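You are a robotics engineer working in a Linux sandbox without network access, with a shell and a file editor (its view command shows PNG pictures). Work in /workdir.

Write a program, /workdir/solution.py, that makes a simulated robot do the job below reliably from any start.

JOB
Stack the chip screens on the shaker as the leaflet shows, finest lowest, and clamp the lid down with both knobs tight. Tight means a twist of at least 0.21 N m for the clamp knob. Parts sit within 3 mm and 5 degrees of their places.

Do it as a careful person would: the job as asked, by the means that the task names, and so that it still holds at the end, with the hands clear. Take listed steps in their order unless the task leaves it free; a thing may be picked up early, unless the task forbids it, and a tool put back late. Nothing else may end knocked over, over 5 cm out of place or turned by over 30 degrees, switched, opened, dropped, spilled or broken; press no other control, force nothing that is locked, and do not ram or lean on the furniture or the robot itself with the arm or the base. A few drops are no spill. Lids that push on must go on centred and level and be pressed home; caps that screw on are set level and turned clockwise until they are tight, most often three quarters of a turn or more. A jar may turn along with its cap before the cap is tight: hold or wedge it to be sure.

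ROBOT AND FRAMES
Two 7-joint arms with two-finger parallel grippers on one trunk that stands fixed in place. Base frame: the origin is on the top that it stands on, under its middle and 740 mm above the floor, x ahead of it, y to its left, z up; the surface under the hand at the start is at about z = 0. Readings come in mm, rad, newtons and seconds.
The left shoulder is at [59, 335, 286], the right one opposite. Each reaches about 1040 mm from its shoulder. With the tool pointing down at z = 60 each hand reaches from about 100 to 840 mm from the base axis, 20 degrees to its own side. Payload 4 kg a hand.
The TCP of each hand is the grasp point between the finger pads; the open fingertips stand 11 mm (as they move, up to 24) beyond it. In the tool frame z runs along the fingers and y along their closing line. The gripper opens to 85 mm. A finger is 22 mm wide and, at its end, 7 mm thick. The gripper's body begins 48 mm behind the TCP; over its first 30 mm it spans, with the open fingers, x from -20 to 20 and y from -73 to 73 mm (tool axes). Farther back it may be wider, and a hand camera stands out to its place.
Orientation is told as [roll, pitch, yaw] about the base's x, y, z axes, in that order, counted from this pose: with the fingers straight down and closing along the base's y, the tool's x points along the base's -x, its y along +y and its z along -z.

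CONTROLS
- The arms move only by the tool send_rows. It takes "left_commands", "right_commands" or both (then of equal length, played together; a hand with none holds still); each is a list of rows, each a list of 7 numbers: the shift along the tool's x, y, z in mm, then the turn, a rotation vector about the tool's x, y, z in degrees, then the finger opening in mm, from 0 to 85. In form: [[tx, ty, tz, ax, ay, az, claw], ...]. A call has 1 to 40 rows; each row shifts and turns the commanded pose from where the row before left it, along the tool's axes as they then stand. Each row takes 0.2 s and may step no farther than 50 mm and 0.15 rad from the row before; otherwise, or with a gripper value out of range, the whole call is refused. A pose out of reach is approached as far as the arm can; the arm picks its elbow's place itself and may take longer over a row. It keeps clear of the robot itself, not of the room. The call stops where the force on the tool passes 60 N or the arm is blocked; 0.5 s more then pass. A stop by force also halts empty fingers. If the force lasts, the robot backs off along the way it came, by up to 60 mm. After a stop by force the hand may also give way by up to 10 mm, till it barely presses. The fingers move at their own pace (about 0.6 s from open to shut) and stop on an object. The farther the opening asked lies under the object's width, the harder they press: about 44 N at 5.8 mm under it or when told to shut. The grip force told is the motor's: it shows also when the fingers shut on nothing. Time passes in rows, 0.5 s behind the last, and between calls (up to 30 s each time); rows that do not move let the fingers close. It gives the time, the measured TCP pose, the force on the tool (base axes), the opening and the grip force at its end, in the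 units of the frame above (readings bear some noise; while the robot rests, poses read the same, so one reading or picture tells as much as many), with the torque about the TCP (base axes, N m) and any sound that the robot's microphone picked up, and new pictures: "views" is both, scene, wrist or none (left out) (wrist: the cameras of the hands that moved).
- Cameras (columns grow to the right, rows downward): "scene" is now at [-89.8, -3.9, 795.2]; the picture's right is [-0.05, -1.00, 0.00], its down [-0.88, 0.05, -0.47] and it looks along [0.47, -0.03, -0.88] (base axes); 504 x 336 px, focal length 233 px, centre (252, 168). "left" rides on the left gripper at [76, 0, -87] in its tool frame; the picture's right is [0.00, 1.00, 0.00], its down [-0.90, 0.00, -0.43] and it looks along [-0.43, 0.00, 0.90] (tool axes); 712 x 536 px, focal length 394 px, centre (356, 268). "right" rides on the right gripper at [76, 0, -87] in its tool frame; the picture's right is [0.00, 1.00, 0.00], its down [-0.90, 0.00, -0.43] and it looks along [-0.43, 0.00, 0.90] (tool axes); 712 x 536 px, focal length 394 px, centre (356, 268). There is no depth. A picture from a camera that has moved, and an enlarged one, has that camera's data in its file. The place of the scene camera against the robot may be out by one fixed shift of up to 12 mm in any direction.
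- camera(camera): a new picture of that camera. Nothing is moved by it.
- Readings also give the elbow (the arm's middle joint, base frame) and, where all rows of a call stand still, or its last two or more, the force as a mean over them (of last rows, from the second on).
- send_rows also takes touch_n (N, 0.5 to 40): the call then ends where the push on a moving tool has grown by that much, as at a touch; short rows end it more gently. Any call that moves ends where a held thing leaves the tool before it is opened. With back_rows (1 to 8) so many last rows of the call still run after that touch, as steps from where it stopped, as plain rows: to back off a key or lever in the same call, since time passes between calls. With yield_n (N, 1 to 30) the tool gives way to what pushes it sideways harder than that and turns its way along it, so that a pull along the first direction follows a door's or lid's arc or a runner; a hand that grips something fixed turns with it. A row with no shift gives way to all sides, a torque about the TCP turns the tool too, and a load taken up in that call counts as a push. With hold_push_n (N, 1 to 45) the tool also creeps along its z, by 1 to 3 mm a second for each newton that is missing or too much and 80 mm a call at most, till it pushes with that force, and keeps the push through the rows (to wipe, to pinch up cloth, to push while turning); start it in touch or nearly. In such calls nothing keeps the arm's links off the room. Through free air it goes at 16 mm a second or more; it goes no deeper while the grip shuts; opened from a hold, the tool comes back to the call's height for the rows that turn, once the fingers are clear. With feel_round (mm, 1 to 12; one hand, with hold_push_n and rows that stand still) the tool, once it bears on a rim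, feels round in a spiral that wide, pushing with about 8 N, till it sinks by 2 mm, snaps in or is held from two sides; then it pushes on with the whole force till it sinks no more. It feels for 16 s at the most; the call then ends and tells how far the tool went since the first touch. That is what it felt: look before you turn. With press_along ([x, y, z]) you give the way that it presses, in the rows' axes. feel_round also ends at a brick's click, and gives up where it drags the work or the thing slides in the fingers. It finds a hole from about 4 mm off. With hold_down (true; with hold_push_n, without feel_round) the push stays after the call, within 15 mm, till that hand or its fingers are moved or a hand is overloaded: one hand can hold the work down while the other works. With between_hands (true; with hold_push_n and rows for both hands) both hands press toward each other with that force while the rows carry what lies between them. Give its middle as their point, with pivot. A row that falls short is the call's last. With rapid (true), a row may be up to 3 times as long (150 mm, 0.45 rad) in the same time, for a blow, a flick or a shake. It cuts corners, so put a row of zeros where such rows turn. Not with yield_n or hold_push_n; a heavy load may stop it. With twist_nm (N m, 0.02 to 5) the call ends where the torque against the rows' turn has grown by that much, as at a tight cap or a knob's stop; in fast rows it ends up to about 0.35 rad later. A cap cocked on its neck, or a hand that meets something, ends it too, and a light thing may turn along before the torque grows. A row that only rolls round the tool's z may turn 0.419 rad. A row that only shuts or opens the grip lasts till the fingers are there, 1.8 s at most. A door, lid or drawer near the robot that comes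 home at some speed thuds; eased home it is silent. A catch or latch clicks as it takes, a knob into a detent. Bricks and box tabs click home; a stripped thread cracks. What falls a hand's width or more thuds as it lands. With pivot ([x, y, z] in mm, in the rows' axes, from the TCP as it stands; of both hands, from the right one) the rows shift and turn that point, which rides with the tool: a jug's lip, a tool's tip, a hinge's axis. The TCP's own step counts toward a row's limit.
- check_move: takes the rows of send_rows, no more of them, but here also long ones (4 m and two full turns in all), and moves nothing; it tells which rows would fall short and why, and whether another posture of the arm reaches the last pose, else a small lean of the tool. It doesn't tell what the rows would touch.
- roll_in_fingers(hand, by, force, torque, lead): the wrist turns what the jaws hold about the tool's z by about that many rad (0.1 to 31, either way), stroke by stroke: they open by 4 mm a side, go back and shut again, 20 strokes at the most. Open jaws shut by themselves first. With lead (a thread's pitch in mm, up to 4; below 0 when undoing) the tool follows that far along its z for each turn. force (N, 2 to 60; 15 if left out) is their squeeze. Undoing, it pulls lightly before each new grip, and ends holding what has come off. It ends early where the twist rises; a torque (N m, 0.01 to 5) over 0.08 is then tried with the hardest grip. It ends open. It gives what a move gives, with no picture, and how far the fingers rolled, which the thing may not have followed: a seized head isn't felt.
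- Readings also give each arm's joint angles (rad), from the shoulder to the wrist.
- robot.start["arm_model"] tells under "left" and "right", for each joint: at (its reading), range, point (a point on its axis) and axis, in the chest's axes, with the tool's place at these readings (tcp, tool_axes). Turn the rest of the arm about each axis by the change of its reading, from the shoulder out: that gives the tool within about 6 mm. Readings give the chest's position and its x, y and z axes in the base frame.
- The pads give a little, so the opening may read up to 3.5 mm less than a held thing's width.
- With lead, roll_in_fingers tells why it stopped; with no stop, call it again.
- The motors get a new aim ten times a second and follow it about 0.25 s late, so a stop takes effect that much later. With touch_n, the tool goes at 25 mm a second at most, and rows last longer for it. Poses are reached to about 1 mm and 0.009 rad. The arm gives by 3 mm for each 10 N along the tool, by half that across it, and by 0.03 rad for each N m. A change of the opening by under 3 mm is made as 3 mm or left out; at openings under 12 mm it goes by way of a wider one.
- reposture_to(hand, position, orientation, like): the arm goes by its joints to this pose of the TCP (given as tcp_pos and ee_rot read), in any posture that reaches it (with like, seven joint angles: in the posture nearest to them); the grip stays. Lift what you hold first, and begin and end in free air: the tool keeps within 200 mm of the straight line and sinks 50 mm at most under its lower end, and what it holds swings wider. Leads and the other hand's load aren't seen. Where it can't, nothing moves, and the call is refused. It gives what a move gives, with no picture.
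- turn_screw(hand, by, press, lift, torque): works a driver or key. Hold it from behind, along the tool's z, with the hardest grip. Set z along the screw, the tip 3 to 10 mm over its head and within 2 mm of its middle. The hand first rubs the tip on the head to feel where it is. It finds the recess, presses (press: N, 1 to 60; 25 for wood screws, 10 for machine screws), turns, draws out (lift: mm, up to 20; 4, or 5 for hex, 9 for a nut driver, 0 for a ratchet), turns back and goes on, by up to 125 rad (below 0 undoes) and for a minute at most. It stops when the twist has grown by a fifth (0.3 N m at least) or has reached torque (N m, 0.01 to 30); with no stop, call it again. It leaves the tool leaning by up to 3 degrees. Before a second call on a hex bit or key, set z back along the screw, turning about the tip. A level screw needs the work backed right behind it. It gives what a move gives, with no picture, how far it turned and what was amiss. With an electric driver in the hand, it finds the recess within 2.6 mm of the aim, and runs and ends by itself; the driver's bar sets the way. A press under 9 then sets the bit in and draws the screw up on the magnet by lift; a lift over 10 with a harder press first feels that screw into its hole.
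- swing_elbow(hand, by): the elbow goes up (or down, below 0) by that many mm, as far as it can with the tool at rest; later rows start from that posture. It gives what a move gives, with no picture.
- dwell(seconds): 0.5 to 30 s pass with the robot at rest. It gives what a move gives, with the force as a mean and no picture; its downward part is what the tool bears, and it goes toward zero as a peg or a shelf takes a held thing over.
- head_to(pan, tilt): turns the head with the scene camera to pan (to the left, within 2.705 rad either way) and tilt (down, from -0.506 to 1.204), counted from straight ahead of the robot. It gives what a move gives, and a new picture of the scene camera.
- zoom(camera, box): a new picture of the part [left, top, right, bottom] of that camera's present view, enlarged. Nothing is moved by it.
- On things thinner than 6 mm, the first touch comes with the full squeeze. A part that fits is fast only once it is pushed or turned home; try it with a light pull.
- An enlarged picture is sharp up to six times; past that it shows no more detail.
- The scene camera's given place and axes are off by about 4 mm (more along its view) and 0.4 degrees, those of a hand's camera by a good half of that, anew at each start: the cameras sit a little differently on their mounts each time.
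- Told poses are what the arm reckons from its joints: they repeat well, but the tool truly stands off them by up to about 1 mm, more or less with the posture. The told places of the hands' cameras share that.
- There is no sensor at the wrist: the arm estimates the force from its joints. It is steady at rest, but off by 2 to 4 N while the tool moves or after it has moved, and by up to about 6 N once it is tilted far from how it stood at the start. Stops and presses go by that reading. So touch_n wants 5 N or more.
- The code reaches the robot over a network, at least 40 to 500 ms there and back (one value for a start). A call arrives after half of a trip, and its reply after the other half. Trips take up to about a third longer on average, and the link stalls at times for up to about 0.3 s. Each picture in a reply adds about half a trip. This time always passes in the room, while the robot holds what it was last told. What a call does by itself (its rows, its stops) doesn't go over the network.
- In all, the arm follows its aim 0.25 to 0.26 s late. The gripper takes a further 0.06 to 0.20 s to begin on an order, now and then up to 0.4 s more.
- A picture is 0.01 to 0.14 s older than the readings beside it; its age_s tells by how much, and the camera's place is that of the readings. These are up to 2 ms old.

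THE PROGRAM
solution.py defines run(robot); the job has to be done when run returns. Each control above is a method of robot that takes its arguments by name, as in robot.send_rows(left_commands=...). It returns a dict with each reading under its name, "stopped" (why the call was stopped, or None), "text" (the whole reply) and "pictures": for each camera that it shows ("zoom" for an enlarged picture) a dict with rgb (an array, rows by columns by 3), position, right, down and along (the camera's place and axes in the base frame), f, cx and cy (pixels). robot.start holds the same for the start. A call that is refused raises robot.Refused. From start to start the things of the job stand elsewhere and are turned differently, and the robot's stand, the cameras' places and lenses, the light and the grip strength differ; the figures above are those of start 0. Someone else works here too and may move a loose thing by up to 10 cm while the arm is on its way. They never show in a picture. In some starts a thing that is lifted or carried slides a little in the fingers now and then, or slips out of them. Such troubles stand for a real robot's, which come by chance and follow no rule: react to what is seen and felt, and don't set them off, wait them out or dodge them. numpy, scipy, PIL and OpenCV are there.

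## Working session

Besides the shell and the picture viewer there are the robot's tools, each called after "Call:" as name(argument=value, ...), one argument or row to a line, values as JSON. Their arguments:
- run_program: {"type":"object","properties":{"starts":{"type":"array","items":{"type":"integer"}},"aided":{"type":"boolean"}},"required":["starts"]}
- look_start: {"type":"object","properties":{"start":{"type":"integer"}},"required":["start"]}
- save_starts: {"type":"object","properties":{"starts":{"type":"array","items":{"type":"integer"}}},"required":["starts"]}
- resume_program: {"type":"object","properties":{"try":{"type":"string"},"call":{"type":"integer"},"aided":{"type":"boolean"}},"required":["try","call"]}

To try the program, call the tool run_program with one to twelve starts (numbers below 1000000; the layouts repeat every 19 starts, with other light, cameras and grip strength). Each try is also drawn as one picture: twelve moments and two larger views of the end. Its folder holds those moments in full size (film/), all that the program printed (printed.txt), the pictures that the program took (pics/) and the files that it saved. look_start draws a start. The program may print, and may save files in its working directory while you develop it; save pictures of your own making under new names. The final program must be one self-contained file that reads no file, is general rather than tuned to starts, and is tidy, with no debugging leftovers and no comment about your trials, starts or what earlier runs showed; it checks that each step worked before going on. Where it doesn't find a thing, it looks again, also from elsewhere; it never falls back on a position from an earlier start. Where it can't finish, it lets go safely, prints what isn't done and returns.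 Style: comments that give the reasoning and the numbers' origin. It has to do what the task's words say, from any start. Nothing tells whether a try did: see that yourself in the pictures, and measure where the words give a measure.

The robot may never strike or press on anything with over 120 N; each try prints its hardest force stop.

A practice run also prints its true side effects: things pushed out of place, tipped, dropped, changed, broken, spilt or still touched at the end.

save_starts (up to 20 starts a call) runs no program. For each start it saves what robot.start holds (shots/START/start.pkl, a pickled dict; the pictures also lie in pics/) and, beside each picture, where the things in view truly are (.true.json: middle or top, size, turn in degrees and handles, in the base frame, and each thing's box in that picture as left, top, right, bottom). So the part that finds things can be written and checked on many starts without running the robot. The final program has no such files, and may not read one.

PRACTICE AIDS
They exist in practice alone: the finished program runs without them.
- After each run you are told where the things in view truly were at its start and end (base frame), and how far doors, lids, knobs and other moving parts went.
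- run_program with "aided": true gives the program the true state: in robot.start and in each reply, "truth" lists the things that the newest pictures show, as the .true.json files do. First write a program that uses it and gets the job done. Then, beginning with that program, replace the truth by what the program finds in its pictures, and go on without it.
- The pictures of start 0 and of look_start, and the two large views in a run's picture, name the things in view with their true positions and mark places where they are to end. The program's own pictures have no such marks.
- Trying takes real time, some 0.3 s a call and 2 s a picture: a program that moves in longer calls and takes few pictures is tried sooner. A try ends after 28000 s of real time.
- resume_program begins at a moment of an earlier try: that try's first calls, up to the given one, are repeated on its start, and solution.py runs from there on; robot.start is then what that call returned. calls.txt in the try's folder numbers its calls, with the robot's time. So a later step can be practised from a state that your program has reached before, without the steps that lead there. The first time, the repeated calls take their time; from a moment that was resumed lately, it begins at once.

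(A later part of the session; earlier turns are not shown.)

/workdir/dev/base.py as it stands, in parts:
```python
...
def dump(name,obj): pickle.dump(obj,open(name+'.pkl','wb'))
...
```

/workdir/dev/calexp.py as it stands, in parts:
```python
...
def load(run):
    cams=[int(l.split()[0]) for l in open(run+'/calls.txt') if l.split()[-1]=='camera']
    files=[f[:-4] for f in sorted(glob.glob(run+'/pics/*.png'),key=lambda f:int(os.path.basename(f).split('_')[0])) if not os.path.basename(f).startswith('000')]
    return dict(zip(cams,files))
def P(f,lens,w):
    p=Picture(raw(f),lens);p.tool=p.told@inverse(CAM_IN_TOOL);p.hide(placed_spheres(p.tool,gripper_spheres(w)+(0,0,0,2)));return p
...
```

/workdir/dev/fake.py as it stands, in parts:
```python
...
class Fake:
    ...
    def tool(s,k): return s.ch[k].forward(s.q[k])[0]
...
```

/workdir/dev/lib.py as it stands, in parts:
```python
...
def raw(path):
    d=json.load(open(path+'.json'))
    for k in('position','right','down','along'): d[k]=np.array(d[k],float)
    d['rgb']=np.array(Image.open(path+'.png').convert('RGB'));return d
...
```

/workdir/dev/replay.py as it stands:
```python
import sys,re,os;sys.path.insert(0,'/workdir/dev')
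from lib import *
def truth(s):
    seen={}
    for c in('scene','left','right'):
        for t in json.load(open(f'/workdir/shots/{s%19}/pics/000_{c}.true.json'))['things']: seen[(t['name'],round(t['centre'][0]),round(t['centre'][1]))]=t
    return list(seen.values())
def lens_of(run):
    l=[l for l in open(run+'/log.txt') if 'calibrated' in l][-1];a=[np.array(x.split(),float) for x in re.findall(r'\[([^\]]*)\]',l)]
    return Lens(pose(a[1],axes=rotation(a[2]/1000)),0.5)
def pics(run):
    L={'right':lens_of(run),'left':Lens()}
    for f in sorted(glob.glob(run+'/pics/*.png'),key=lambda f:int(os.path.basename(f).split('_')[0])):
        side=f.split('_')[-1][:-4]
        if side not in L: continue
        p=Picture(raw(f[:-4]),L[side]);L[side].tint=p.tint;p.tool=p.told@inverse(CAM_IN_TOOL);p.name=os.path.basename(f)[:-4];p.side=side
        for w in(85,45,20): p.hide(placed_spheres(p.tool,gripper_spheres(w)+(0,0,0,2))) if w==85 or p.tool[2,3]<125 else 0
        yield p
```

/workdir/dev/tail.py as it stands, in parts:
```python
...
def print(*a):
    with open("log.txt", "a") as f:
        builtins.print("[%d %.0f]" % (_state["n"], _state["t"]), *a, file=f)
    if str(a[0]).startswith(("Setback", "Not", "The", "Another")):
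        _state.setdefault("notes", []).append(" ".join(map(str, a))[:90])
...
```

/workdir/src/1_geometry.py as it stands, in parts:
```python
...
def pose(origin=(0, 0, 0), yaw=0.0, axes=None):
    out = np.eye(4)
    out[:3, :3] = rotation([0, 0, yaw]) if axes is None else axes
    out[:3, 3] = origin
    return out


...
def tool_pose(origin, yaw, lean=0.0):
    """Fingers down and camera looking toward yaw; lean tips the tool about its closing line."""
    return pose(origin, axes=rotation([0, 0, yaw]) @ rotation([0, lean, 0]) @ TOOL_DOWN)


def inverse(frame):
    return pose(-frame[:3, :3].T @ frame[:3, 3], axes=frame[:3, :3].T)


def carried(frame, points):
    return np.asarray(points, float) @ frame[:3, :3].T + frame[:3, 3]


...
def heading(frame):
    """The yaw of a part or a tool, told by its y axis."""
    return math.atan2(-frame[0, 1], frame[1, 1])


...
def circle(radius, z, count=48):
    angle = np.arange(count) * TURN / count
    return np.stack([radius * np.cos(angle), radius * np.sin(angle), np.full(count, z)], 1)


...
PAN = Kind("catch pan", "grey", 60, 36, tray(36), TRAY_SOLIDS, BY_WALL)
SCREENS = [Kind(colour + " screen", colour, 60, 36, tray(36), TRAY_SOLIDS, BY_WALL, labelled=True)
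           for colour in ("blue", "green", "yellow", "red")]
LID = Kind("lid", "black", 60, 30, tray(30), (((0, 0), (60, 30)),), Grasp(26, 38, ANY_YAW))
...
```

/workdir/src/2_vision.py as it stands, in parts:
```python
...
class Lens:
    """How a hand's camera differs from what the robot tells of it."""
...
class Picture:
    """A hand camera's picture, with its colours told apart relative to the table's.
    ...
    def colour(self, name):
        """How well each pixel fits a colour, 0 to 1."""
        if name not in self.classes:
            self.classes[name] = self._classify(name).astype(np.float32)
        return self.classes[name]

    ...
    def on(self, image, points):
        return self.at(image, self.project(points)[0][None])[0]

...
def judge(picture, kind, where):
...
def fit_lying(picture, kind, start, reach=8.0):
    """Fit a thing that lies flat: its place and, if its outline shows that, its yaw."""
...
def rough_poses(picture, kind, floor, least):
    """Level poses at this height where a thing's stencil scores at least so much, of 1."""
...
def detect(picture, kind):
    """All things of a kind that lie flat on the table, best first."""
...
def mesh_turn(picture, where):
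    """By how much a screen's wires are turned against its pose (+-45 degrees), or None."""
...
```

Call:
run_program(
  starts=[133,134,135,136,137,138,139,140,141,142],
)

```text
start 133: the program ran to its end; ended at 1329 s after 656 calls; force stops 0; side effects: none; picture: runs/027_start133/film.png
truly, at the start (base frame, mm): catch pan middle [498.0, 393.0, 18.0], turned 77.0 degrees; blue screen middle [190.0, -473.0, 18.0], turned -172.0 degrees; green screen middle [183.0, 166.0, 18.0], turned -101.0 degrees; yellow screen middle [386.0, -442.0, 18.0], turned 1.0 degrees; red screen middle [340.0, 415.0, 18.0], turned 93.0 degrees; screen lid middle [345.0, -255.0, 15.0], turned -70.0 degrees; clamp bar middle [219.0, 16.0, 6.0], turned -155.0 degrees; nylon washer middle [345.0, 144.0, 3.0], turned -48.0 degrees; nylon washer middle [527.0, 166.0, 3.0], turned 109.0 degrees; clamp knob middle [215.0, -127.0, 10.0], turned 149.0 degrees; clamp knob middle [121.0, -169.0, 10.0], turned 94.0 degrees
truly, at the end (base frame, mm): catch pan middle [415.0, -35.0, 58.0], turned 106.0 degrees; blue screen middle [415.0, -34.0, 86.0], turned -90.0 degrees; green screen middle [415.0, -35.0, 114.0], turned -90.0 degrees; yellow screen middle [415.0, -35.0, 142.0], turned -90.0 degrees; red screen middle [415.0, -35.0, 170.0], turned -90.0 degrees; screen lid middle [415.0, -34.0, 195.0], turned -101.0 degrees; clamp bar middle [416.0, -36.0, 216.0], turned -90.0 degrees; clamp knob middle [415.0, -117.0, 237.0], turned 18.0 degrees; clamp knob middle [415.0, 47.0, 238.0], turned 20.0 degrees
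F 33.9 cpu 77 mem 247; 1 notes: The knobs withstand a twist of about 0.42 N m.

start 134: the program ran to its end; ended at 1607 s after 887 calls; force stops 0; side effects: none; picture: runs/027_start134/film.png
truly, at the start (base frame, mm): catch pan middle [546.0, 64.0, 18.0], turned 104.0 degrees; blue screen middle [194.0, -586.0, 18.0], turned 29.0 degrees; green screen middle [304.0, 16.0, 18.0], turned -72.0 degrees; yellow screen middle [400.0, -574.0, 18.0], turned -99.0 degrees; red screen middle [207.0, 220.0, 18.0], turned -124.0 degrees; screen lid middle [428.0, -377.0, 15.0], turned 81.0 degrees; clamp bar middle [200.0, -118.0, 6.0], turned 90.0 degrees; nylon washer middle [284.0, -251.0, 3.0], turned -4.0 degrees; nylon washer middle [318.0, -115.0, 3.0], turned 37.0 degrees; clamp knob middle [120.0, -253.0, 10.0], turned -29.0 degrees; clamp knob middle [302.0, -330.0, 10.0], turned -111.0 degrees
truly, at the end (base frame, mm): catch pan middle [416.0, -185.0, 58.0], turned -166.0 degrees; blue screen middle [415.0, -184.0, 86.0], turned -90.0 degrees; green screen middle [416.0, -185.0, 114.0], turned -90.0 degrees; yellow screen middle [415.0, -185.0, 142.0], turned -90.0 degrees; red screen middle [416.0, -185.0, 170.0], turned -90.0 degrees; screen lid middle [416.0, -185.0, 195.0], turned 82.0 degrees; clamp bar middle [415.0, -186.0, 216.0], turned 90.0 degrees; nylon washer middle [416.0, -267.0, 225.0], turned -9.0 degrees; clamp knob middle [415.0, -103.0, 238.0], turned -103.0 degrees; clamp knob middle [415.0, -267.0, 237.0], turned 127.0 degrees
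F 25.4 cpu 110 mem 252; 2 notes: Setback: the yellow screen is not where it was | The knobs withstand a twist of about 0.38 N m.

start 135: the program ran to its end; ended at 1451 s after 674 calls; force stops 0; side effects: none; picture: runs/027_start135/film.png
truly, at the start (base frame, mm): catch pan middle [519.0, 327.0, 18.0], turned -173.0 degrees; blue screen middle [210.0, -506.0, 18.0], turned 88.0 degrees; green screen middle [172.0, 44.0, 18.0], turned -94.0 degrees; yellow screen middle [405.0, -555.0, 18.0], turned -166.0 degrees; red screen middle [264.0, 327.0, 18.0], turned 96.0 degrees; screen lid middle [424.0, -315.0, 15.0], turned 98.0 degrees; clamp bar middle [266.0, -169.0, 6.0], turned -83.0 degrees; nylon washer middle [564.0, 35.0, 3.0], turned 29.0 degrees; nylon washer middle [387.0, 69.0, 3.0], turned 94.0 degrees; clamp knob middle [149.0, -265.0, 10.0], turned -99.0 degrees; clamp knob middle [84.0, -248.0, 10.0], turned -142.0 degrees; leaflet middle [634.0, -285.0, 133.0], turned -90.0 degrees
truly, at the end (base frame, mm): catch pan middle [416.0, -85.0, 58.0], turned -143.0 degrees; blue screen middle [415.0, -85.0, 86.0], turned -90.0 degrees; green screen middle [415.0, -85.0, 114.0], turned -90.0 degrees; yellow screen middle [415.0, -85.0, 142.0], turned -90.0 degrees; red screen middle [416.0, -85.0, 170.0], turned -90.0 degrees; screen lid middle [416.0, -85.0, 195.0], turned 98.0 degrees; clamp bar middle [414.0, -86.0, 216.0], turned -90.0 degrees; nylon washer middle [415.0, -167.0, 224.0], turned 122.0 degrees; clamp knob middle [415.0, -167.0, 237.0], turned 135.0 degrees; clamp knob middle [415.0, -3.0, 238.0], turned 165.0 degrees
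F 41.5 cpu 83 mem 246; 1 notes: The knobs withstand a twist of about 0.40 N m.

start 136: the program ran to its end; ended at 1527 s after 740 calls; force stops 0; side effects: none; picture: runs/027_start136/film.png
truly, at the start (base frame, mm): catch pan middle [540.0, 435.0, 18.0], turned 28.0 degrees; blue screen middle [296.0, -289.0, 18.0], turned -83.0 degrees; green screen middle [218.0, 164.0, 18.0], turned 179.0 degrees; yellow screen middle [390.0, -464.0, 18.0], turned 144.0 degrees; red screen middle [362.0, 408.0, 18.0], turned 96.0 degrees; screen lid middle [457.0, -221.0, 15.0], turned 3.0 degrees; clamp bar middle [148.0, -140.0, 6.0], turned 112.0 degrees; nylon washer middle [446.0, 204.0, 3.0], turned 109.0 degrees; nylon washer middle [432.0, 279.0, 3.0], turned 95.0 degrees; clamp knob middle [261.0, -103.0, 10.0], turned -136.0 degrees; clamp knob middle [119.0, 36.0, 10.0], turned 57.0 degrees; leaflet middle [634.0, -185.0, 133.0], turned -90.0 degrees
truly, at the end (base frame, mm): catch pan middle [415.0, 15.0, 58.0], turned 26.0 degrees; blue screen middle [416.0, 16.0, 86.0], turned -90.0 degrees; green screen middle [416.0, 15.0, 114.0], turned -90.0 degrees; yellow screen middle [416.0, 15.0, 142.0], turned -91.0 degrees; red screen middle [416.0, 16.0, 170.0], turned -90.0 degrees; screen lid middle [416.0, 16.0, 195.0], turned 5.0 degrees; clamp bar middle [415.0, 15.0, 216.0], turned 90.0 degrees; nylon washer middle [415.0, -67.0, 224.0], turned 110.0 degrees; nylon washer middle [415.0, 97.0, 225.0], turned 96.0 degrees; clamp knob middle [415.0, -67.0, 237.0], turned 84.0 degrees; clamp knob middle [415.0, 97.0, 238.0], turned -38.0 degrees
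F 35.7 cpu 100 mem 237; 1 notes: The knobs withstand a twist of about 0.47 N m.

start 137: the program ran to its end; ended at 1569 s after 696 calls; force stops 0; side effects: none; picture: runs/027_start137/film.png
truly, at the start (base frame, mm): catch pan middle [519.0, 401.0, 18.0], turned -90.0 degrees; blue screen middle [224.0, -377.0, 18.0], turned -161.0 degrees; green screen middle [132.0, 132.0, 18.0], turned 162.0 degrees; yellow screen middle [430.0, -371.0, 18.0], turned -76.0 degrees; red screen middle [237.0, 390.0, 18.0], turned 100.0 degrees; screen lid middle [314.0, -172.0, 15.0], turned 82.0 degrees; clamp bar middle [268.0, 14.0, 6.0], turned 84.0 degrees; nylon washer middle [453.0, 186.0, 3.0], turned -141.0 degrees; nylon washer middle [576.0, 117.0, 3.0], turned -133.0 degrees; clamp knob middle [172.0, -100.0, 10.0], turned 59.0 degrees; clamp knob middle [116.0, -17.0, 10.0], turned 108.0 degrees
truly, at the end (base frame, mm): catch pan middle [415.0, 15.0, 58.0], turned -62.0 degrees; blue screen middle [416.0, 15.0, 86.0], turned -90.0 degrees; green screen middle [415.0, 15.0, 114.0], turned -90.0 degrees; yellow screen middle [416.0, 14.0, 142.0], turned -90.0 degrees; red screen middle [416.0, 15.0, 170.0], turned -91.0 degrees; screen lid middle [416.0, 14.0, 195.0], turned 81.0 degrees; clamp bar middle [416.0, 15.0, 216.0], turned 90.0 degrees; nylon washer middle [415.0, 97.0, 225.0], turned -170.0 degrees; clamp knob middle [415.0, -67.0, 237.0], turned -51.0 degrees; clamp knob middle [415.0, 97.0, 238.0], turned 31.0 degrees
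F 36.9 cpu 88 mem 250; 1 notes: The knobs withstand a twist of about 0.41 N m.

start 138: the program ran to its end; ended at 1485 s after 752 calls; force stops 0; side effects: none; picture: runs/027_start138/film.png
truly, at the start (base frame, mm): catch pan middle [463.0, 305.0, 18.0], turned -3.0 degrees; blue screen middle [207.0, -347.0, 18.0], turned 116.0 degrees; green screen middle [227.0, 65.0, 18.0], turned -130.0 degrees; yellow screen middle [400.0, -425.0, 18.0], turned 85.0 degrees; red screen middle [361.0, 499.0, 18.0], turned 73.0 degrees; screen lid middle [450.0, -205.0, 15.0], turned 87.0 degrees; clamp bar middle [99.0, -158.0, 6.0], turned 132.0 degrees; nylon washer middle [305.0, 192.0, 3.0], turned 149.0 degrees; clamp knob middle [278.0, -82.0, 10.0], turned 169.0 degrees; clamp knob middle [332.0, -246.0, 10.0], turned 78.0 degrees; leaflet middle [634.0, -185.0, 133.0], turned -90.0 degrees
truly, at the end (base frame, mm): catch pan middle [414.0, 15.0, 58.0], turned -32.0 degrees; blue screen middle [414.0, 16.0, 86.0], turned -89.0 degrees; green screen middle [415.0, 16.0, 114.0], turned -90.0 degrees; yellow screen middle [415.0, 16.0, 142.0], turned -90.0 degrees; red screen middle [415.0, 16.0, 170.0], turned -90.0 degrees; screen lid middle [415.0, 15.0, 195.0], turned -117.0 degrees; clamp bar middle [415.0, 15.0, 216.0], turned 90.0 degrees; nylon washer middle [414.0, -67.0, 225.0], turned 151.0 degrees; clamp knob middle [415.0, -67.0, 238.0], turned 30.0 degrees; clamp knob middle [415.0, 97.0, 237.0], turned -25.0 degrees
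F 39.6 cpu 117 mem 254; 2 notes: Setback: the blue screen does not seem to sit right | The knobs withstand a twist of about 0.38 N m.

start 139: the program ran to its end; ended at 1472 s after 695 calls; force stops 0; side effects: none; picture: runs/027_start139/film.png
truly, at the start (base frame, mm): catch pan middle [430.0, 108.0, 18.0], turned 178.0 degrees; blue screen middle [189.0, -668.0, 18.0], turned 166.0 degrees; green screen middle [319.0, -75.0, 18.0], turned 161.0 degrees; yellow screen middle [413.0, -660.0, 18.0], turned 42.0 degrees; red screen middle [227.0, 157.0, 18.0], turned 54.0 degrees; screen lid middle [429.0, -477.0, 15.0], turned 1.0 degrees; clamp bar middle [260.0, -285.0, 6.0], turned -90.0 degrees; nylon washer middle [439.0, -88.0, 3.0], turned -82.0 degrees; nylon washer middle [204.0, -190.0, 3.0], turned -177.0 degrees; clamp knob middle [314.0, -419.0, 10.0], turned -143.0 degrees; clamp knob middle [173.0, -240.0, 10.0], turned -153.0 degrees; leaflet middle [623.0, -465.0, 133.0], turned -88.0 degrees
truly, at the end (base frame, mm): catch pan middle [416.0, -285.0, 58.0], turned 179.0 degrees; blue screen middle [416.0, -284.0, 86.0], turned -90.0 degrees; green screen middle [415.0, -284.0, 114.0], turned -90.0 degrees; yellow screen middle [416.0, -285.0, 142.0], turned -90.0 degrees; red screen middle [416.0, -286.0, 170.0], turned -90.0 degrees; screen lid middle [416.0, -286.0, 195.0], turned 0.0 degrees; clamp bar middle [416.0, -285.0, 216.0], turned -90.0 degrees; nylon washer middle [415.0, -203.0, 225.0], turned -173.0 degrees; clamp knob middle [415.0, -367.0, 237.0], turned 131.0 degrees; clamp knob middle [415.0, -203.0, 238.0], turned -150.0 degrees
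F 32.0 cpu 166 mem 232; 2 notes: Setback: the yellow screen is not where it was | The knobs withstand a twist of about 0.40 N m.

start 140: the program ran to its end; ended at 1453 s after 673 calls; force stops 0; side effects: none; picture: runs/027_start140/film.png
truly, at the start (base frame, mm): catch pan middle [413.0, 272.0, 18.0], turned -158.0 degrees; green screen middle [429.0, 51.0, 18.0], turned 35.0 degrees; yellow screen middle [372.0, -579.0, 18.0], turned -49.0 degrees; red screen middle [231.0, 192.0, 18.0], turned 25.0 degrees; screen lid middle [413.0, -413.0, 15.0], turned 95.0 degrees; clamp bar middle [152.0, -67.0, 6.0], turned 73.0 degrees; nylon washer middle [522.0, -134.0, 3.0], turned -84.0 degrees; nylon washer middle [296.0, -156.0, 3.0], turned -40.0 degrees; clamp knob middle [264.0, -445.0, 10.0], turned 149.0 degrees; clamp knob middle [291.0, -297.0, 10.0], turned 137.0 degrees
truly, at the end (base frame, mm): catch pan middle [415.0, -184.0, 58.0], turned 171.0 degrees; blue screen middle [416.0, -184.0, 86.0], turned -90.0 degrees; green screen middle [416.0, -184.0, 114.0], turned -91.0 degrees; yellow screen middle [416.0, -184.0, 142.0], turned -91.0 degrees; red screen middle [416.0, -184.0, 170.0], turned -89.0 degrees; screen lid middle [416.0, -183.0, 195.0], turned 94.0 degrees; clamp bar middle [415.0, -185.0, 216.0], turned 90.0 degrees; nylon washer middle [415.0, -267.0, 225.0], turned -130.0 degrees; clamp knob middle [415.0, -103.0, 237.0], turned 7.0 degrees; clamp knob middle [415.0, -267.0, 238.0], turned 77.0 degrees
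F 39.3 cpu 152 mem 251; 2 notes: Setback: the grip on the catch pan reads 0.0 mm | The knobs withstand a twist of about 0.43 N m.

start 141: the program ran to its end; ended at 1556 s after 741 calls; force stops 0; side effects: none; picture: runs/027_start141/film.png
truly, at the start (base frame, mm): catch pan middle [458.0, -89.0, 18.0], turned 168.0 degrees; blue screen middle [212.0, -599.0, 18.0], turned 179.0 degrees; green screen middle [45.0, -157.0, 18.0], turned -131.0 degrees; yellow screen middle [399.0, -666.0, 18.0], turned -88.0 degrees; red screen middle [250.0, 148.0, 18.0], turned 158.0 degrees; screen lid middle [403.0, -520.0, 15.0], turned 91.0 degrees; clamp bar middle [192.0, -280.0, 6.0], turned -97.0 degrees; nylon washer middle [473.0, -249.0, 3.0], turned -176.0 degrees; nylon washer middle [235.0, -418.0, 3.0], turned 173.0 degrees; clamp knob middle [251.0, -277.0, 10.0], turned 97.0 degrees; leaflet middle [584.0, -535.0, 133.0], turned -90.0 degrees
truly, at the end (base frame, mm): catch pan middle [366.0, -335.0, 58.0], turned 168.0 degrees; blue screen middle [366.0, -336.0, 86.0], turned -90.0 degrees; green screen middle [365.0, -335.0, 114.0], turned -90.0 degrees; yellow screen middle [365.0, -335.0, 142.0], turned -90.0 degrees; red screen middle [365.0, -334.0, 170.0], turned -89.0 degrees; screen lid middle [365.0, -334.0, 195.0], turned 91.0 degrees; clamp bar middle [366.0, -335.0, 216.0], turned -90.0 degrees; nylon washer middle [365.0, -417.0, 225.0], turned 93.0 degrees; nylon washer middle [365.0, -253.0, 225.0], turned 176.0 degrees; clamp knob middle [365.0, -253.0, 238.0], turned 55.0 degrees; clamp knob middle [365.0, -417.0, 238.0], turned 27.0 degrees
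F 35.9 cpu 165 mem 236; 1 notes: The knobs withstand a twist of about 0.42 N m.

start 142: the program ran to its end; ended at 2172 s after 957 calls; force stops 0; side effects: none; picture: runs/027_start142/film.png
truly, at the start (base frame, mm): catch pan middle [411.0, 499.0, 18.0], turned 45.0 degrees; blue screen middle [248.0, -304.0, 18.0], turned -87.0 degrees; green screen middle [526.0, 296.0, 18.0], turned -74.0 degrees; yellow screen middle [393.0, -289.0, 18.0], turned -88.0 degrees; red screen middle [224.0, 384.0, 18.0], turned 35.0 degrees; screen lid middle [395.0, -139.0, 15.0], turned 174.0 degrees; clamp bar middle [222.0, -99.0, 6.0], turned 98.0 degrees; nylon washer middle [271.0, 40.0, 3.0], turned -59.0 degrees; nylon washer middle [491.0, 164.0, 3.0], turned 78.0 degrees; clamp knob middle [234.0, 179.0, 10.0], turned 92.0 degrees; clamp knob middle [72.0, -231.0, 10.0], turned -126.0 degrees; leaflet middle [584.0, -135.0, 133.0], turned -90.0 degrees
truly, at the end (base frame, mm): catch pan middle [365.0, 64.0, 58.0], turned 43.0 degrees; blue screen middle [365.0, 64.0, 86.0], turned -90.0 degrees; green screen middle [365.0, 64.0, 114.0], turned -90.0 degrees; yellow screen middle [365.0, 65.0, 142.0], turned -90.0 degrees; red screen middle [365.0, 65.0, 170.0], turned -89.0 degrees; screen lid middle [365.0, 66.0, 195.0], turned 174.0 degrees; clamp bar middle [365.0, 65.0, 216.0], turned 90.0 degrees; clamp knob middle [365.0, -17.0, 238.0], turned -21.0 degrees; clamp knob middle [365.0, 147.0, 238.0], turned 147.0 degrees
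F 27.8 cpu 174 mem 248; 3 notes: Setback: the catch pan is not where it was | Setback: the knob is not where it was | The knobs withstand a twist of about 0.37 N m.
```

```bash
cd /workdir; for r in runs/027_*; do echo "$r: $(grep -c 'set down' $r/log.txt) setdowns; catches: $(grep 'set down' $r/log.txt | grep -v '\[0 0\]' | wc -l); $(grep -c SOUND $r/log.txt) sounds; $(grep -c stroke $r/log.txt) strokes"; grep -h -E "Setback|Another|SOUND|located|stop:" $r/log.txt | grep -v "twist\|roll_in" | cut -c1-170; done; echo; grep -h -B4 -A3 "does not seem" runs/027_start138/log.txt | cut -c1-220; echo; grep -h "set down" runs/027_*/log.txt | awk '{k=$5; if($5=="catch"||$5=="clamp"||$6=="screen") k=$5" "$6; print}' | grep -E "bar|washer|knob" | sed 's/.*set down //' | awk '{print}' | sed 's/\[[^]]*\] *\[[^]]*\]$//' | tr '\n' ';' | sed 's/clamp //g; s/\[0 0\] //g'
```

```text
runs/027_start133: 14 setdowns; catches: 0; 0 sounds; 6 strokes
runs/027_start134: 16 setdowns; catches: 0; 0 sounds; 14 strokes
[143 267] Setback: the yellow screen is not where it was
runs/027_start135: 14 setdowns; catches: 0; 0 sounds; 8 strokes
runs/027_start136: 16 setdowns; catches: 0; 0 sounds; 8 strokes
runs/027_start137: 15 setdowns; catches: 0; 0 sounds; 8 strokes
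runs/027_start138: 16 setdowns; catches: 0; 0 sounds; 7 strokes
[117 216] Setback: the blue screen does not seem to sit right
[124 238]    located blue screen [414.1  16.   68.5] tilt 0.6 yaw 5 3
[130 254]    located blue screen [414.2  15.7  68.5] tilt 0.9 yaw 5 3
runs/027_start139: 16 setdowns; catches: 0; 0 sounds; 8 strokes
[106 254] Setback: the yellow screen is not where it was
runs/027_start140: 19 setdowns; catches: 2; 0 sounds; 6 strokes
[51 112] Setback: the grip on the catch pan reads 0.0 mm
[59 138]    located catch pan [429.4 331.9   0. ] tilt 0.0 yaw 0 3
runs/027_start141: 16 setdowns; catches: 0; 0 sounds; 8 strokes
runs/027_start142: 16 setdowns; catches: 0; 0 sounds; 11 strokes
[106 334]    located blue screen [ 247.3 -302.9    0. ] tilt 0.0 yaw 3 3
[114 363]    located blue screen [ 247.4 -303.     0. ] tilt 0.0 yaw 3 3
[145 429] Setback: the catch pan is not where it was
[540 1308] Setback: the knob is not where it was

[105 197]    grip blue screen r 4.1  | [0.6 0.2 0.1] [ 0.  -0.   0.1] s0.76 v0.43 e0.11 | [0.4 0.4 0.2] [ 0.2 -0.2  0.7] s0.75 v0.43 e0.04
[112 208]    grip blue screen r 4.1  | [-0.1  0.1  0.5] [ 0.1 -0.   0.2] s0.87 v0.43 e0.18 | [-0.2 -0.   0.4] [ 0.2 -0.1  0.5] s0.88 v0.42 e0.19
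[114 212]    set down blue screen [0 0] 1.5 [0.1 0.2] [-0.9 -0.2  0.3]
[117 216]    inspect blue screen [-0.4  0.4  0.3] [0.1 0.1 5. ] s0.98 v0.90 e0.13
[117 216] Setback: the blue screen does not seem to sit right
[124 238]    located blue screen [414.1  16.   68.5] tilt 0.6 yaw 5 3
[130 254]    located blue screen [414.2  15.7  68.5] tilt 0.9 yaw 5 3
[134 265] fit blue screen [414.2  15.7] 6 [ 1. -1. -1. -1.] tool yaw -99 -105

bar -0.7 ;washer 0.7 ;washer 0.8 ;knob 8.2 ;knob 0.1 ;knob 7.8 ;washer 0.3 ;bar -0.0 ;bar -0.1 ;washer 0.2 ;washer -0.2 ;washer 0.1 ;knob 0.3 ;knob 7.7 ;knob 0.2 ;knob 7.5 ;bar -1.1 ;washer 0.3 ;washer -0.1 ;knob 2.1 ;knob 7.7 ;knob -0.2 ;knob 7.2 ;bar 0.3 ;bar -0.6 ;washer 0.6 ;washer -0.1 ;washer -0.0 ;knob 7.6 ;knob 0.2 ;knob 7.7 ;bar -4.1 ;washer 0.2 ;washer 0.0 ;knob 7.6 ;knob 0.2 ;knob 7.5 ;bar -0.3 ;bar -0.2 ;washer 0.2 ;washer 1.0 ;washer 0.3 ;knob 7.5 ;knob 8.2 ;bar 0.2 ;bar 0.1 ;washer -0.2 ;washer 0.0 ;washer 23.2 ;washer -0.1 ;knob 8.3 ;knob -0.3 ;knob 17.6 ;knob 7.4 ;washer 1.0 ;bar -0.3 ;washer 22.7 ;washer -0.0 ;washer 0.1 ;knob 0.8 ;knob 7.9 ;knob 1.0 ;knob 18.5 ;knob 18.2 ;knob [1. 0.] 18.5 ;knob [-1.  0.] 8.3 ;washer 0.7 ;bar 0.2 ;bar -0.5 ;washer 1.1 ;washer -0.0 ;knob 0.2 ;knob 7.4 ;knob 0.1 ;knob 7.7 ;bar -0.3 ;washer 0.1 ;washer -0.3 ;washer 0.4 ;knob 7.5 ;knob 0.1 ;knob 7.9 ;
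```

```bash
cd /workdir; sed -n 1,22p runs/027_start138/log.txt | cut -c1-200; echo; sed -n 1,14p runs/027_start142/log.txt | cut -c1-420; echo; grep -h "inspect.*screen" runs/02[67]_*/log.txt | sed 's/.*\] \[//; s/\].*//' | awk '{printf "%s ",$3}'; cat /tmp/m.py
```

```text
[12 37] calibrated [ 0.47 -0.24 -3.49] [-0.8 -2.8  0.6] 1.0 [414.41  15.86] 0.0041 0.18 5
[30 97] found [('shaker', 414.0, 16.0), ('leaflet', 539.0, -184.0), ('catch pan', 458.0, 305.0), ('blue screen', 209.0, -344.0), ('green screen', 227.0, 65.0), ('yellow screen', 400.0, -419.0), ('red 
[30 97] fit catch pan [458.4 304.9] 0  tool yaw -60 -90
[44 115]    grip catch pan r 4.1  | [-0.5 -0.1 -0.1] [-0.  -0.   0.5] s0.95 v0.42 e0.06 | [-0.5 -0.3 -0.2] [ 0.  -0.   0.5] s0.96 v0.42 e0.05
[51 124]    grip catch pan r 4.1  | [-0.5 -0.1  0.2] [0.  0.  1.2] s0.94 v0.43 e0.08 | [-0.4 -0.2 -0.1] [0.2 0.2 1.3] s0.93 v0.43 e0.07
[56 132]    set down catch pan [0 0] -0.2 [-0.1 -0.1] [-0.1  1.6  0. ]
[59 135]    inspect catch pan [-0.4 -0.3  0.7] [-0. -0. -0.] s0.97 v0.90 e0.08
[67 145]    relay blue screen right 0.3 [ 207. -348.] [ 330. -600.]
[77 162]    grip blue screen r 4.4  | [-3.8 -0.1 -2. ] [ 0.  -0.  -0.9] s0.81 v0.46 e0.18 | [-3.5  1.2 -3.1] [-0.1  0.4 -0.2] s0.79 v0.46 e0.08
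[84 170]    grip blue screen r 4.4  | [-3.7  0.  -0.3] [-1.3 -0.  -4. ] s0.74 v0.47 e0.19 | [-4.   0.6  0. ] [-1.2 -0.4 -5.1] s0.75 v0.47 e0.12
[89 178]    set down blue screen [0 0] -0.0 [-0.3 -0.4] [0.5 1.4 1.2]
[92 181] fit blue screen [ 330. -600.] -154 [ 3.  0.  0. -1.] tool yaw 116 -90
[105 197]    grip blue screen r 4.1  | [0.6 0.2 0.1] [ 0.  -0.   0.1] s0.76 v0.43 e0.11 | [0.4 0.4 0.2] [ 0.2 -0.2  0.7] s0.75 v0.43 e0.04
[112 208]    grip blue screen r 4.1  | [-0.1  0.1  0.5] [ 0.1 -0.   0.2] s0.87 v0.43 e0.18 | [-0.2 -0.   0.4] [ 0.2 -0.1  0.5] s0.88 v0.42 e0.19
[114 212]    set down blue screen [0 0] 1.5 [0.1 0.2] [-0.9 -0.2  0.3]
[117 216]    inspect blue screen [-0.4  0.4  0.3] [0.1 0.1 5. ] s0.98 v0.90 e0.13
[117 216] Setback: the blue screen does not seem to sit right
[124 238]    located blue screen [414.1  16.   68.5] tilt 0.6 yaw 5 3
[130 254]    located blue screen [414.2  15.7  68.5] tilt 0.9 yaw 5 3
[134 265] fit blue screen [414.2  15.7] 6 [ 1. -1. -1. -1.] tool yaw -99 -105
[147 281]    grip blue screen r 4.1  | [-0.4  0.2  0.3] [ 0.  -0.  -0.5] s0.74 v0.42 e0.18 | [-0.6  0.9 -0.1] [-0.3 -0.7 -0.6] s0.75 v0.42 e0.13
[154 287]    grip blue screen r 4.1  | [-0.4  0.4  0.6] [ 0.  -0.1 -0.4] s0.85 v0.43 e0.11 | [-0.7  0.9  0.4] [-0.3 -0.7 -0.8] s0.85 v0.42 e0.07

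[13 40] calibrated [-2.63  0.6  -2.02] [-6.1 -3.4  1.6] 1.0 [364.45  65.28] -0.0019 0.25 5
[106 334]    located blue screen [ 247.3 -302.9    0. ] tilt 0.0 yaw 3 3
[114 363]    located blue screen [ 247.4 -303.     0. ] tilt 0.0 yaw 3 3
[114 363] found [('shaker', 364.0, 65.0), ('leaflet', 488.0, -134.0), ('catch pan', 247.0, -300.0), ('blue screen', 247.0, -303.0), ('green screen', 525.0, 296.0), ('yellow screen', 393.0, -289.0), ('red screen', 221.0, 384.0), ('lid', 395.0, -139.0), ('clamp bar', 221.0, -98.0), ('washer', 488.0, 163.0), ('washer', 271.0, 40.0), ('knob', 70.0, -230.0), ('knob', 233.0, 179.0)] 848.0 -950.0 690.781838998545
[114 363]    relay catch pan right 0.15 [ 247. -300.] [ 410. -460.]
[128 401]    grip catch pan r 4.4  | [-2.9 -0.1 -0.7] [ 0.  -0.  -0.9] s0.61 v0.47 e0.05 | [-3.1 -0.4 -0.1] [ 0.2 -0.3 -0.4] s0.64 v0.48 e0.03
[135 410]    grip catch pan r 4.4  | [-2.9 -0.1 -1. ] [ 0.  -0.  -1.1] s1.00 v0.46 e0.06 | [-3.  -0.5 -0.5] [ 0.4 -0.3 -0.3] s0.98 v0.47 e0.04
[140 419]    set down catch pan [0 0] 1.5 [-0.2  0.6] [-0.4 -0.2  2.1]
[143 424] fit catch pan [ 408.9 -460.1] 0  tool yaw 180 -90
[145 429] Setback: the catch pan is not where it was
[160 467]    relay catch pan left 0.0 [410. 495.] [350. 280.]
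[175 504]    grip catch pan l 3.2  | [-2.3 -0.2 -0.7] [-0.  -0.   1.1] s0.89 v0.41 e0.07 | [-2.3 -0.5 -0.9] [ 0.  -0.1 -0.6] s0.92 v0.40 e0.05
[179 509]    grip catch pan l 3.2  | [-2.4 -0.1 -0.3] [-0.  -0.   1.3] s0.91 v0.41 e0.12 | [-2.3 -0.8 -0.6] [-0.  -0.2  0.1] s0.90 v0.40 e0.03
[184 518]    set down catch pan [0 0] 0.2 [-0.3 -0.4] [0.  0.3 0.2]

-0.1 0.2 -0.4 0.3 0.2 -0.2 0.4 -0.1 0.1 0.3 -0.1 -0.1 0.1 -0.1 -0.3 0.3 -0.1 -0. -0.8 -0.4 -0. 0.1 0.5 0.2 0.3 0.2 0.4 0. 0.1 -0.1 0.2 0.2 0. 0.1 -0.1 -0.2 0.4 0.2 -0.5 0.1 0. 0.2 -0.1 0. 0.1 -0.1 -0.1 0.5 -0.1 0.1 0.2 -0. 0. 0.2 -0.5 -0.4 -0.2 -0.1 0.3 -0.1 5. 0.5 0.3 -0.4 -0.1 -0. 0.1 0. -0.1 -0.1 -0.5 -0.4 0.1 0.4 -0.2 -0.4 0.4 -0.1 -0.2 0.1 0.5 import sys;sys.path.insert(0,'/workdir/dev')
from calexp import *
run=sys.argv[1];M=load(run);a,b=int(sys.argv[2]),int(sys.argv[3])
print(' '.join(f+'.png' for c,f in M.items() if a<=c<=b))
```

```bash
cd /workdir; cat > /tmp/t7.py <<'E'
import sys;sys.path.insert(0,'/workdir/dev')
from calexp import *
from replay import lens_of
run='runs/027_start142';M=load(run);L=Lens();L.tint=Picture(raw(run+'/pics/000_right'),L).tint
B=SCREENS[0];w=pose((247.4,-303,0))
for c,f in [(0,run+'/pics/000_right')]+[(c,f) for c,f in M.items() if c<=128 and f.endswith('right')]:
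    p=P(f,L,85);L.tint=p.tint
    ring=carried(w,circle(58,35));ok=p.on(p.clear,ring)>.99
    if ok.mean()<.5: continue
    print(c,os.path.basename(f),p.tint.round(2),'rim cool %.2f green %.2f light %.2f'%tuple(np.median(p.on(i,ring)[ok]) for i in(p.cool,p.green,p.light)),'blue %.2f grey %.2f'%tuple(p.on(p.colour(k),ring)[ok].mean() for k in('blue','grey')),
      [(k.name[:5],g.pose[:2,3].round(),round(g.support,2)) for k in(B,PAN) for g in detect(p,k)])
run='runs/027_start138';M=load(run);L=lens_of(run);L.tint=Picture(raw(run+'/pics/000_right'),L).tint
for c,f in M.items():
    if 90<c<118:
        p=P(f,L,4 if c in(105,112) else 24)
        if c in(105,112): w=p.tool@inverse(tool_pose((0,0,0),0))@pose((0,58.2,-40));w2=p.tool@inverse(tool_pose((0,0,0),0))@pose((0,-58.2,-40));w=max((w,w2),key=lambda w:judge(p,B,w).support)
        elif c<105: w=pose((330,-600,0))
        else: w=pose((414.4,15.9,68))
        w=pose(w[:3,3]);t=mesh_turn(p,w);print(c,f,w[:3,3].round(),None if t is None else round(math.degrees(t),1),'tool',round(math.degrees(heading(p.tool)),1))
E
python3 /tmp/t7.py | sed 's/np.float64//g; s/array//g'
```

```text
3 004_right [-0.21  0.03] rim cool 0.24 green -0.08 light -0.20 blue 0.22 grey 0.52 [('blue ', ([ 253., -294.]), (0.83)), ('catch', ([ 252., -298.]), (0.94))]
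5 007_right [-0.21  0.03] rim cool 0.25 green -0.07 light -0.26 blue 0.23 grey 0.55 [('blue ', ([ 253., -293.]), (0.82))]
15 020_right [-0.21  0.03] rim cool 0.23 green -0.07 light -0.24 blue 0.20 grey 0.49 [('blue ', ([ 252., -293.]), (0.88)), ('catch', ([ 252., -297.]), (0.95))]
23 031_right [-0.21  0.02] rim cool 0.29 green -0.08 light -0.29 blue 0.25 grey 0.53 [('blue ', ([ 253., -296.]), (0.79)), ('catch', ([ 251., -300.]), (0.81)), ('catch', ([ 521., -606.]), (0.6))]
32 045_right [-0.22  0.03] rim cool 0.27 green -0.08 light -0.36 blue 0.26 grey 0.44 [('blue ', ([ 245., -313.]), (0.95)), ('catch', ([ 244., -309.]), (0.88))]
36 050_right [-0.21  0.03] rim cool 0.86 green -0.16 light -0.58 blue 0.60 grey 0.25 [('blue ', ([ 247., -307.]), (0.64))]
60 082_right [-0.22  0.03] rim cool 0.87 green -0.15 light -0.58 blue 0.63 grey 0.17 [('blue ', ([ 244., -301.]), (0.9))]
62 084_right [-0.21  0.02] rim cool 0.51 green -0.13 light -0.36 blue 0.39 grey 0.28 [('blue ', ([ 246., -307.]), (1.0))]
78 103_right [-0.21  0.02] rim cool 0.23 green -0.07 light -0.08 blue 0.23 grey 0.48 [('blue ', ([ 255., -308.]), (0.81)), ('catch', ([ 401., -142.]), (0.72))]
90 118_right [-0.21  0.02] rim cool 0.24 green -0.06 light -0.25 blue 0.29 grey 0.48 [('blue ', ([ 249., -308.]), (0.97)), ('catch', ([ 249., -308.]), (0.6))]
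94 123_right [-0.21  0.03] rim cool 0.92 green -0.17 light -0.55 blue 0.65 grey 0.23 [('blue ', ([ 249., -306.]), (1.0))]
102 132_right [-0.21  0.02] rim cool 0.51 green -0.13 light -0.32 blue 0.46 grey 0.29 [('blue ', ([ 252., -303.]), (0.81))]
104 134_right [-0.22  0.03] rim cool 0.49 green -0.13 light -0.42 blue 0.40 grey 0.31 [('blue ', ([ 243., -302.]), (0.99))]
106 137_right [-0.21  0.03] rim cool 0.53 green -0.13 light -0.30 blue 0.41 grey 0.29 [('blue ', ([ 246., -307.]), (0.86))]
108 139_right [-0.21  0.02] rim cool 0.38 green -0.10 light -0.32 blue 0.41 grey 0.28 [('blue ', ([ 252., -302.]), (0.71)), ('catch', ([ 252., -302.]), (0.62))]
110 141_right [-0.21  0.03] rim cool 0.39 green -0.11 light -0.25 blue 0.41 grey 0.28 [('blue ', ([ 247., -307.]), (0.86))]
114 146_right [-0.22  0.03] rim cool 0.46 green -0.12 light -0.22 blue 0.43 grey 0.26 [('blue ', ([ 246., -307.]), (0.9))]
117 150_right [-0.22  0.03] rim cool 0.27 green -0.08 light -0.19 blue 0.36 grey 0.34 [('blue ', ([ 252., -303.]), (0.63))]
120 153_right [-0.23  0.03] rim cool 0.21 green -0.05 light -0.13 blue 0.31 grey 0.32 []
128 161_right [-0.23  0.03] rim cool 0.06 green -0.02 light -0.12 blue 0.11 grey 0.30 []
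92 runs/027_start138/pics/114_right [ 330. -600.    0.] 24.2 tool -158.8
94 runs/027_start138/pics/116_right [ 330. -600.    0.] 24.4 tool 116.6
97 runs/027_start138/pics/119_right [ 330. -600.    0.] 24.4 tool 114.8
105 runs/027_start138/pics/128_right [ 330. -601.   57.] 24.9 tool 114.6
112 runs/027_start138/pics/136_right [415.  14.  89.] -0.1 tool -90.2
117 runs/027_start138/pics/142_right [414.  16.  68.] 5.2 tool -89.8
```

```bash
cd /workdir; cat > /tmp/t8.py <<'E'
import sys;sys.path.insert(0,'/workdir/dev')
from calexp import *
import ast
out=[]
for run in sorted(glob.glob(sys.argv[1])):
    M=load(run);log=open(run+'/log.txt').read().split('\n');Ls={k:Lens() for k in('left','right')}
    l=[l for l in log if '] found' in l][0];n=int(l[1:].split()[0])
    T=ast.literal_eval(l[l.index('found')+6:l.rindex(']')+1])
    if '142' in run: T=[t for t in T if t[0]!='catch pan']+[('catch pan',411,499)]
    first=min(int(l[1:].split()[0]) for l in log if '  grip' in l)
    for c,f in [(0,run+'/pics/000_right'),(0,run+'/pics/000_left')]+[(c,f) for c,f in M.items() if c<first]:
        L=Ls[f.split('_')[-1]];p=P(f,L,85);L.tint=p.tint
        for k in (PAN,LID,*SCREENS):
            for g in rough_poses(p,k,0,.38):
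                fit=fit_lying(p,k,g)
                if fit.support<.6 or fit.in_view<.55 or fit.on_table<.35: continue
                t=min(T,key=lambda t:math.dist(t[1:],fit.pose[:2,3]));d=math.dist(t[1:],fit.pose[:2,3])
                ins=carried(fit.pose,np.vstack([circle(25,15),circle(40,15)]));ok=p.on(p.clear,ins)>.99
                ann=carried(fit.pose,np.vstack([circle(r,k.height) for r in(42,48,54,59)]));ok2=p.on(p.clear,ann)>.99
                if ok.sum()<=10: continue
                out.append(dict(run=run[-3:],f=f,kind=k.name,true=t[0] if d<25 else 'none',d=d,s=fit.support,e=fit.error,v=fit.in_view,t=fit.on_table,light=float(np.median(p.on(p.light,ins)[ok])),lo=float(np.percentile(p.on(p.light,ins)[ok],10)),hi=float(np.percentile(p.on(p.light,ins)[ok],90)),
                  col=max(p.on(p.colour(s.colour),ann)[ok2].mean() for s in SCREENS),scale=fit.scale))
pickle.dump(out,open(sys.argv[2],'wb'))
E
export OMP_NUM_THREADS=1 OPENBLAS_NUM_THREADS=1; (timeout 560 python3 /tmp/t8.py 'runs/02[56]_*' /tmp/a.pkl &  timeout 560 python3 /tmp/t8.py 'runs/027_*' /tmp/b.pkl; wait)
cat > /tmp/t9.py <<'E'
import pickle,numpy as np,collections
D=pickle.load(open('/tmp/a.pkl','rb'))+pickle.load(open('/tmp/b.pkl','rb'))
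G=collections.defaultdict(list)
for d in D:G[d['kind'],d['true']].append(d)
for k,v in sorted(G.items()):
    print(k,len(v),*['%s %s'%(q,np.percentile([d[q] for d in v],(0,5,50,95,100)).round(2)) for q in ('s','light','col') if k[0] in('catch pan','lid') or q=='s'])
E
python3 /tmp/t9.py
```

```text
('blue screen', 'blue screen') 83 s [0.62 0.66 0.88 1.   1.  ]
('catch pan', 'blue screen') 12 s [0.6  0.61 0.82 0.95 0.95] light [-0.58 -0.56 -0.41  0.04  0.08] col [0.37 0.4  0.53 0.57 0.57]
('catch pan', 'catch pan') 155 s [0.71 0.77 0.88 0.98 1.  ] light [-0.66 -0.51 -0.34 -0.18 -0.09] col [0. 0. 0. 0. 0.]
('catch pan', 'lid') 89 s [0.6  0.62 0.71 1.   1.  ] light [-1.17 -1.14 -1.06 -0.87 -0.76] col [0. 0. 0. 0. 0.]
('catch pan', 'none') 4 s [0.6  0.63 0.83 0.97 0.99] light [-0.67 -0.62 -0.32 -0.22 -0.21] col [0. 0. 0. 0. 0.]
('green screen', 'green screen') 134 s [0.6  0.67 0.87 0.99 1.  ]
('lid', 'catch pan') 74 s [0.61 0.63 0.78 0.95 0.99] light [-0.67 -0.54 -0.41 -0.29 -0.16] col [0. 0. 0. 0. 0.]
('lid', 'lid') 176 s [0.6  0.85 0.98 1.   1.  ] light [-1.35 -1.25 -1.12 -0.92 -0.76] col [0. 0. 0. 0. 0.]
('red screen', 'red screen') 65 s [0.64 0.82 0.97 1.   1.  ]
('yellow screen', 'yellow screen') 119 s [0.69 0.81 0.9  1.   1.  ]
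```

```bash
cd /workdir; python3 - <<'E'
import pickle,numpy as np
D=pickle.load(open('/tmp/a.pkl','rb'))+pickle.load(open('/tmp/b.pkl','rb'))
for d in D:
    if d['true']=='none' or (d['true']=='lid' and d['light']>-.9) or (d['true']=='catch pan' and d['light']<-.58):
        print(d['f'][5:],d['kind'],'|',d['true'],*['%s %.2f'%(k,d[k]) for k in('d','s','e','v','t','light','lo','hi','scale')])
for t in('lid','catch pan'):
    v=[d for d in D if d['true']==t==d['kind']]
    print(t,*[(q,np.percentile([d[q] for d in v],(0,2,50,98,100)).round(2)) for q in('lo','light','hi')])
E
```

```text
025_start113/pics/014_right lid | lid d 4.30 s 0.84 e 0.20 v 0.84 t 0.97 light -0.89 lo -1.35 hi -0.36 scale 0.94
025_start118/pics/004_right lid | lid d 3.98 s 0.94 e 0.70 v 0.90 t 0.96 light -0.90 lo -1.39 hi -0.73 scale 0.88
025_start118/pics/015_right catch pan | lid d 5.79 s 0.65 e 0.38 v 0.90 t 0.96 light -0.77 lo -1.14 hi -0.37 scale 0.94
025_start118/pics/015_right lid | lid d 2.71 s 0.93 e 0.14 v 0.89 t 0.97 light -0.76 lo -1.23 hi -0.37 scale 0.94
025_start119/pics/034_right catch pan | catch pan d 5.28 s 0.95 e 0.12 v 1.00 t 0.95 light -0.59 lo -0.94 hi -0.47 scale 1.80
025_start119/pics/037_right catch pan | catch pan d 5.50 s 0.89 e 0.09 v 0.89 t 0.90 light -0.66 lo -1.09 hi -0.55 scale 2.50
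025_start119/pics/037_right lid | catch pan d 6.90 s 0.71 e 0.23 v 0.89 t 0.72 light -0.67 lo -1.07 hi -0.55 scale 2.50
025_start121/pics/012_right catch pan | lid d 6.11 s 0.70 e 0.21 v 1.00 t 1.00 light -0.89 lo -1.35 hi -0.78 scale 1.09
026_start124/pics/031_right catch pan | lid d 7.31 s 1.00 e 0.14 v 1.00 t 1.00 light -0.84 lo -0.98 hi -0.68 scale 0.96
026_start124/pics/031_right lid | lid d 7.80 s 1.00 e 0.13 v 1.00 t 1.00 light -0.84 lo -0.99 hi -0.68 scale 0.96
026_start125/pics/000_right catch pan | lid d 2.60 s 1.00 e 0.16 v 1.00 t 0.99 light -0.76 lo -0.81 hi -0.68 scale 0.99
026_start125/pics/000_right lid | lid d 2.68 s 1.00 e 0.16 v 1.00 t 0.99 light -0.76 lo -0.81 hi -0.68 scale 0.99
026_start125/pics/038_right catch pan | none d 57.28 s 0.99 e 0.08 v 0.58 t 1.00 light -0.67 lo -1.05 hi -0.56 scale 2.64
026_start125/pics/045_left catch pan | none d 60.98 s 0.85 e 0.13 v 1.00 t 0.94 light -0.30 lo -0.53 hi -0.20 scale 1.81
026_start125/pics/048_left catch pan | none d 61.71 s 0.80 e 0.15 v 0.90 t 0.88 light -0.35 lo -0.64 hi -0.20 scale 2.48
026_start130/pics/000_left catch pan | catch pan d 0.61 s 0.83 e 0.40 v 1.00 t 1.00 light -0.58 lo -0.92 hi -0.46 scale 0.83
026_start130/pics/000_left lid | catch pan d 0.95 s 0.62 e 0.62 v 1.00 t 1.00 light -0.58 lo -0.90 hi -0.46 scale 0.82
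027_start135/pics/010_right lid | catch pan d 12.04 s 0.90 e 0.84 v 0.84 t 0.97 light -0.61 lo -0.89 hi -0.36 scale 0.71
027_start138/pics/049_right catch pan | catch pan d 3.06 s 0.89 e 0.09 v 0.90 t 0.89 light -0.63 lo -1.08 hi -0.49 scale 2.39
027_start142/pics/031_right catch pan | none d 341.84 s 0.60 e 1.26 v 0.68 t 0.36 light -0.21 lo -0.29 hi -0.16 scale 0.62
027_start142/pics/072_right catch pan | lid d 5.56 s 1.00 e 0.13 v 1.00 t 1.00 light -0.85 lo -0.97 hi -0.72 scale 1.14
027_start142/pics/072_right lid | lid d 5.18 s 1.00 e 0.12 v 1.00 t 1.00 light -0.85 lo -0.97 hi -0.72 scale 1.14
027_start142/pics/103_right catch pan | lid d 7.33 s 0.72 e 0.49 v 1.00 t 1.00 light -0.81 lo -1.00 hi -0.75 scale 0.92
027_start142/pics/103_right lid | lid d 4.35 s 0.96 e 0.20 v 1.00 t 1.00 light -0.82 lo -1.04 hi -0.75 scale 0.92
lid ('lo', array([-1.58, -1.48, -1.32, -1.05, -0.81])) ('light', array([-1.35, -1.3 , -1.12, -0.84, -0.76])) ('hi', array([-1.23, -1.18, -0.94, -0.38, -0.31]))
catch pan ('lo', array([-1.09, -0.94, -0.57, -0.31, -0.27])) ('light', array([-0.66, -0.58, -0.34, -0.16, -0.09])) ('hi', array([-0.55, -0.45, -0.26, -0.07, -0.03]))
```

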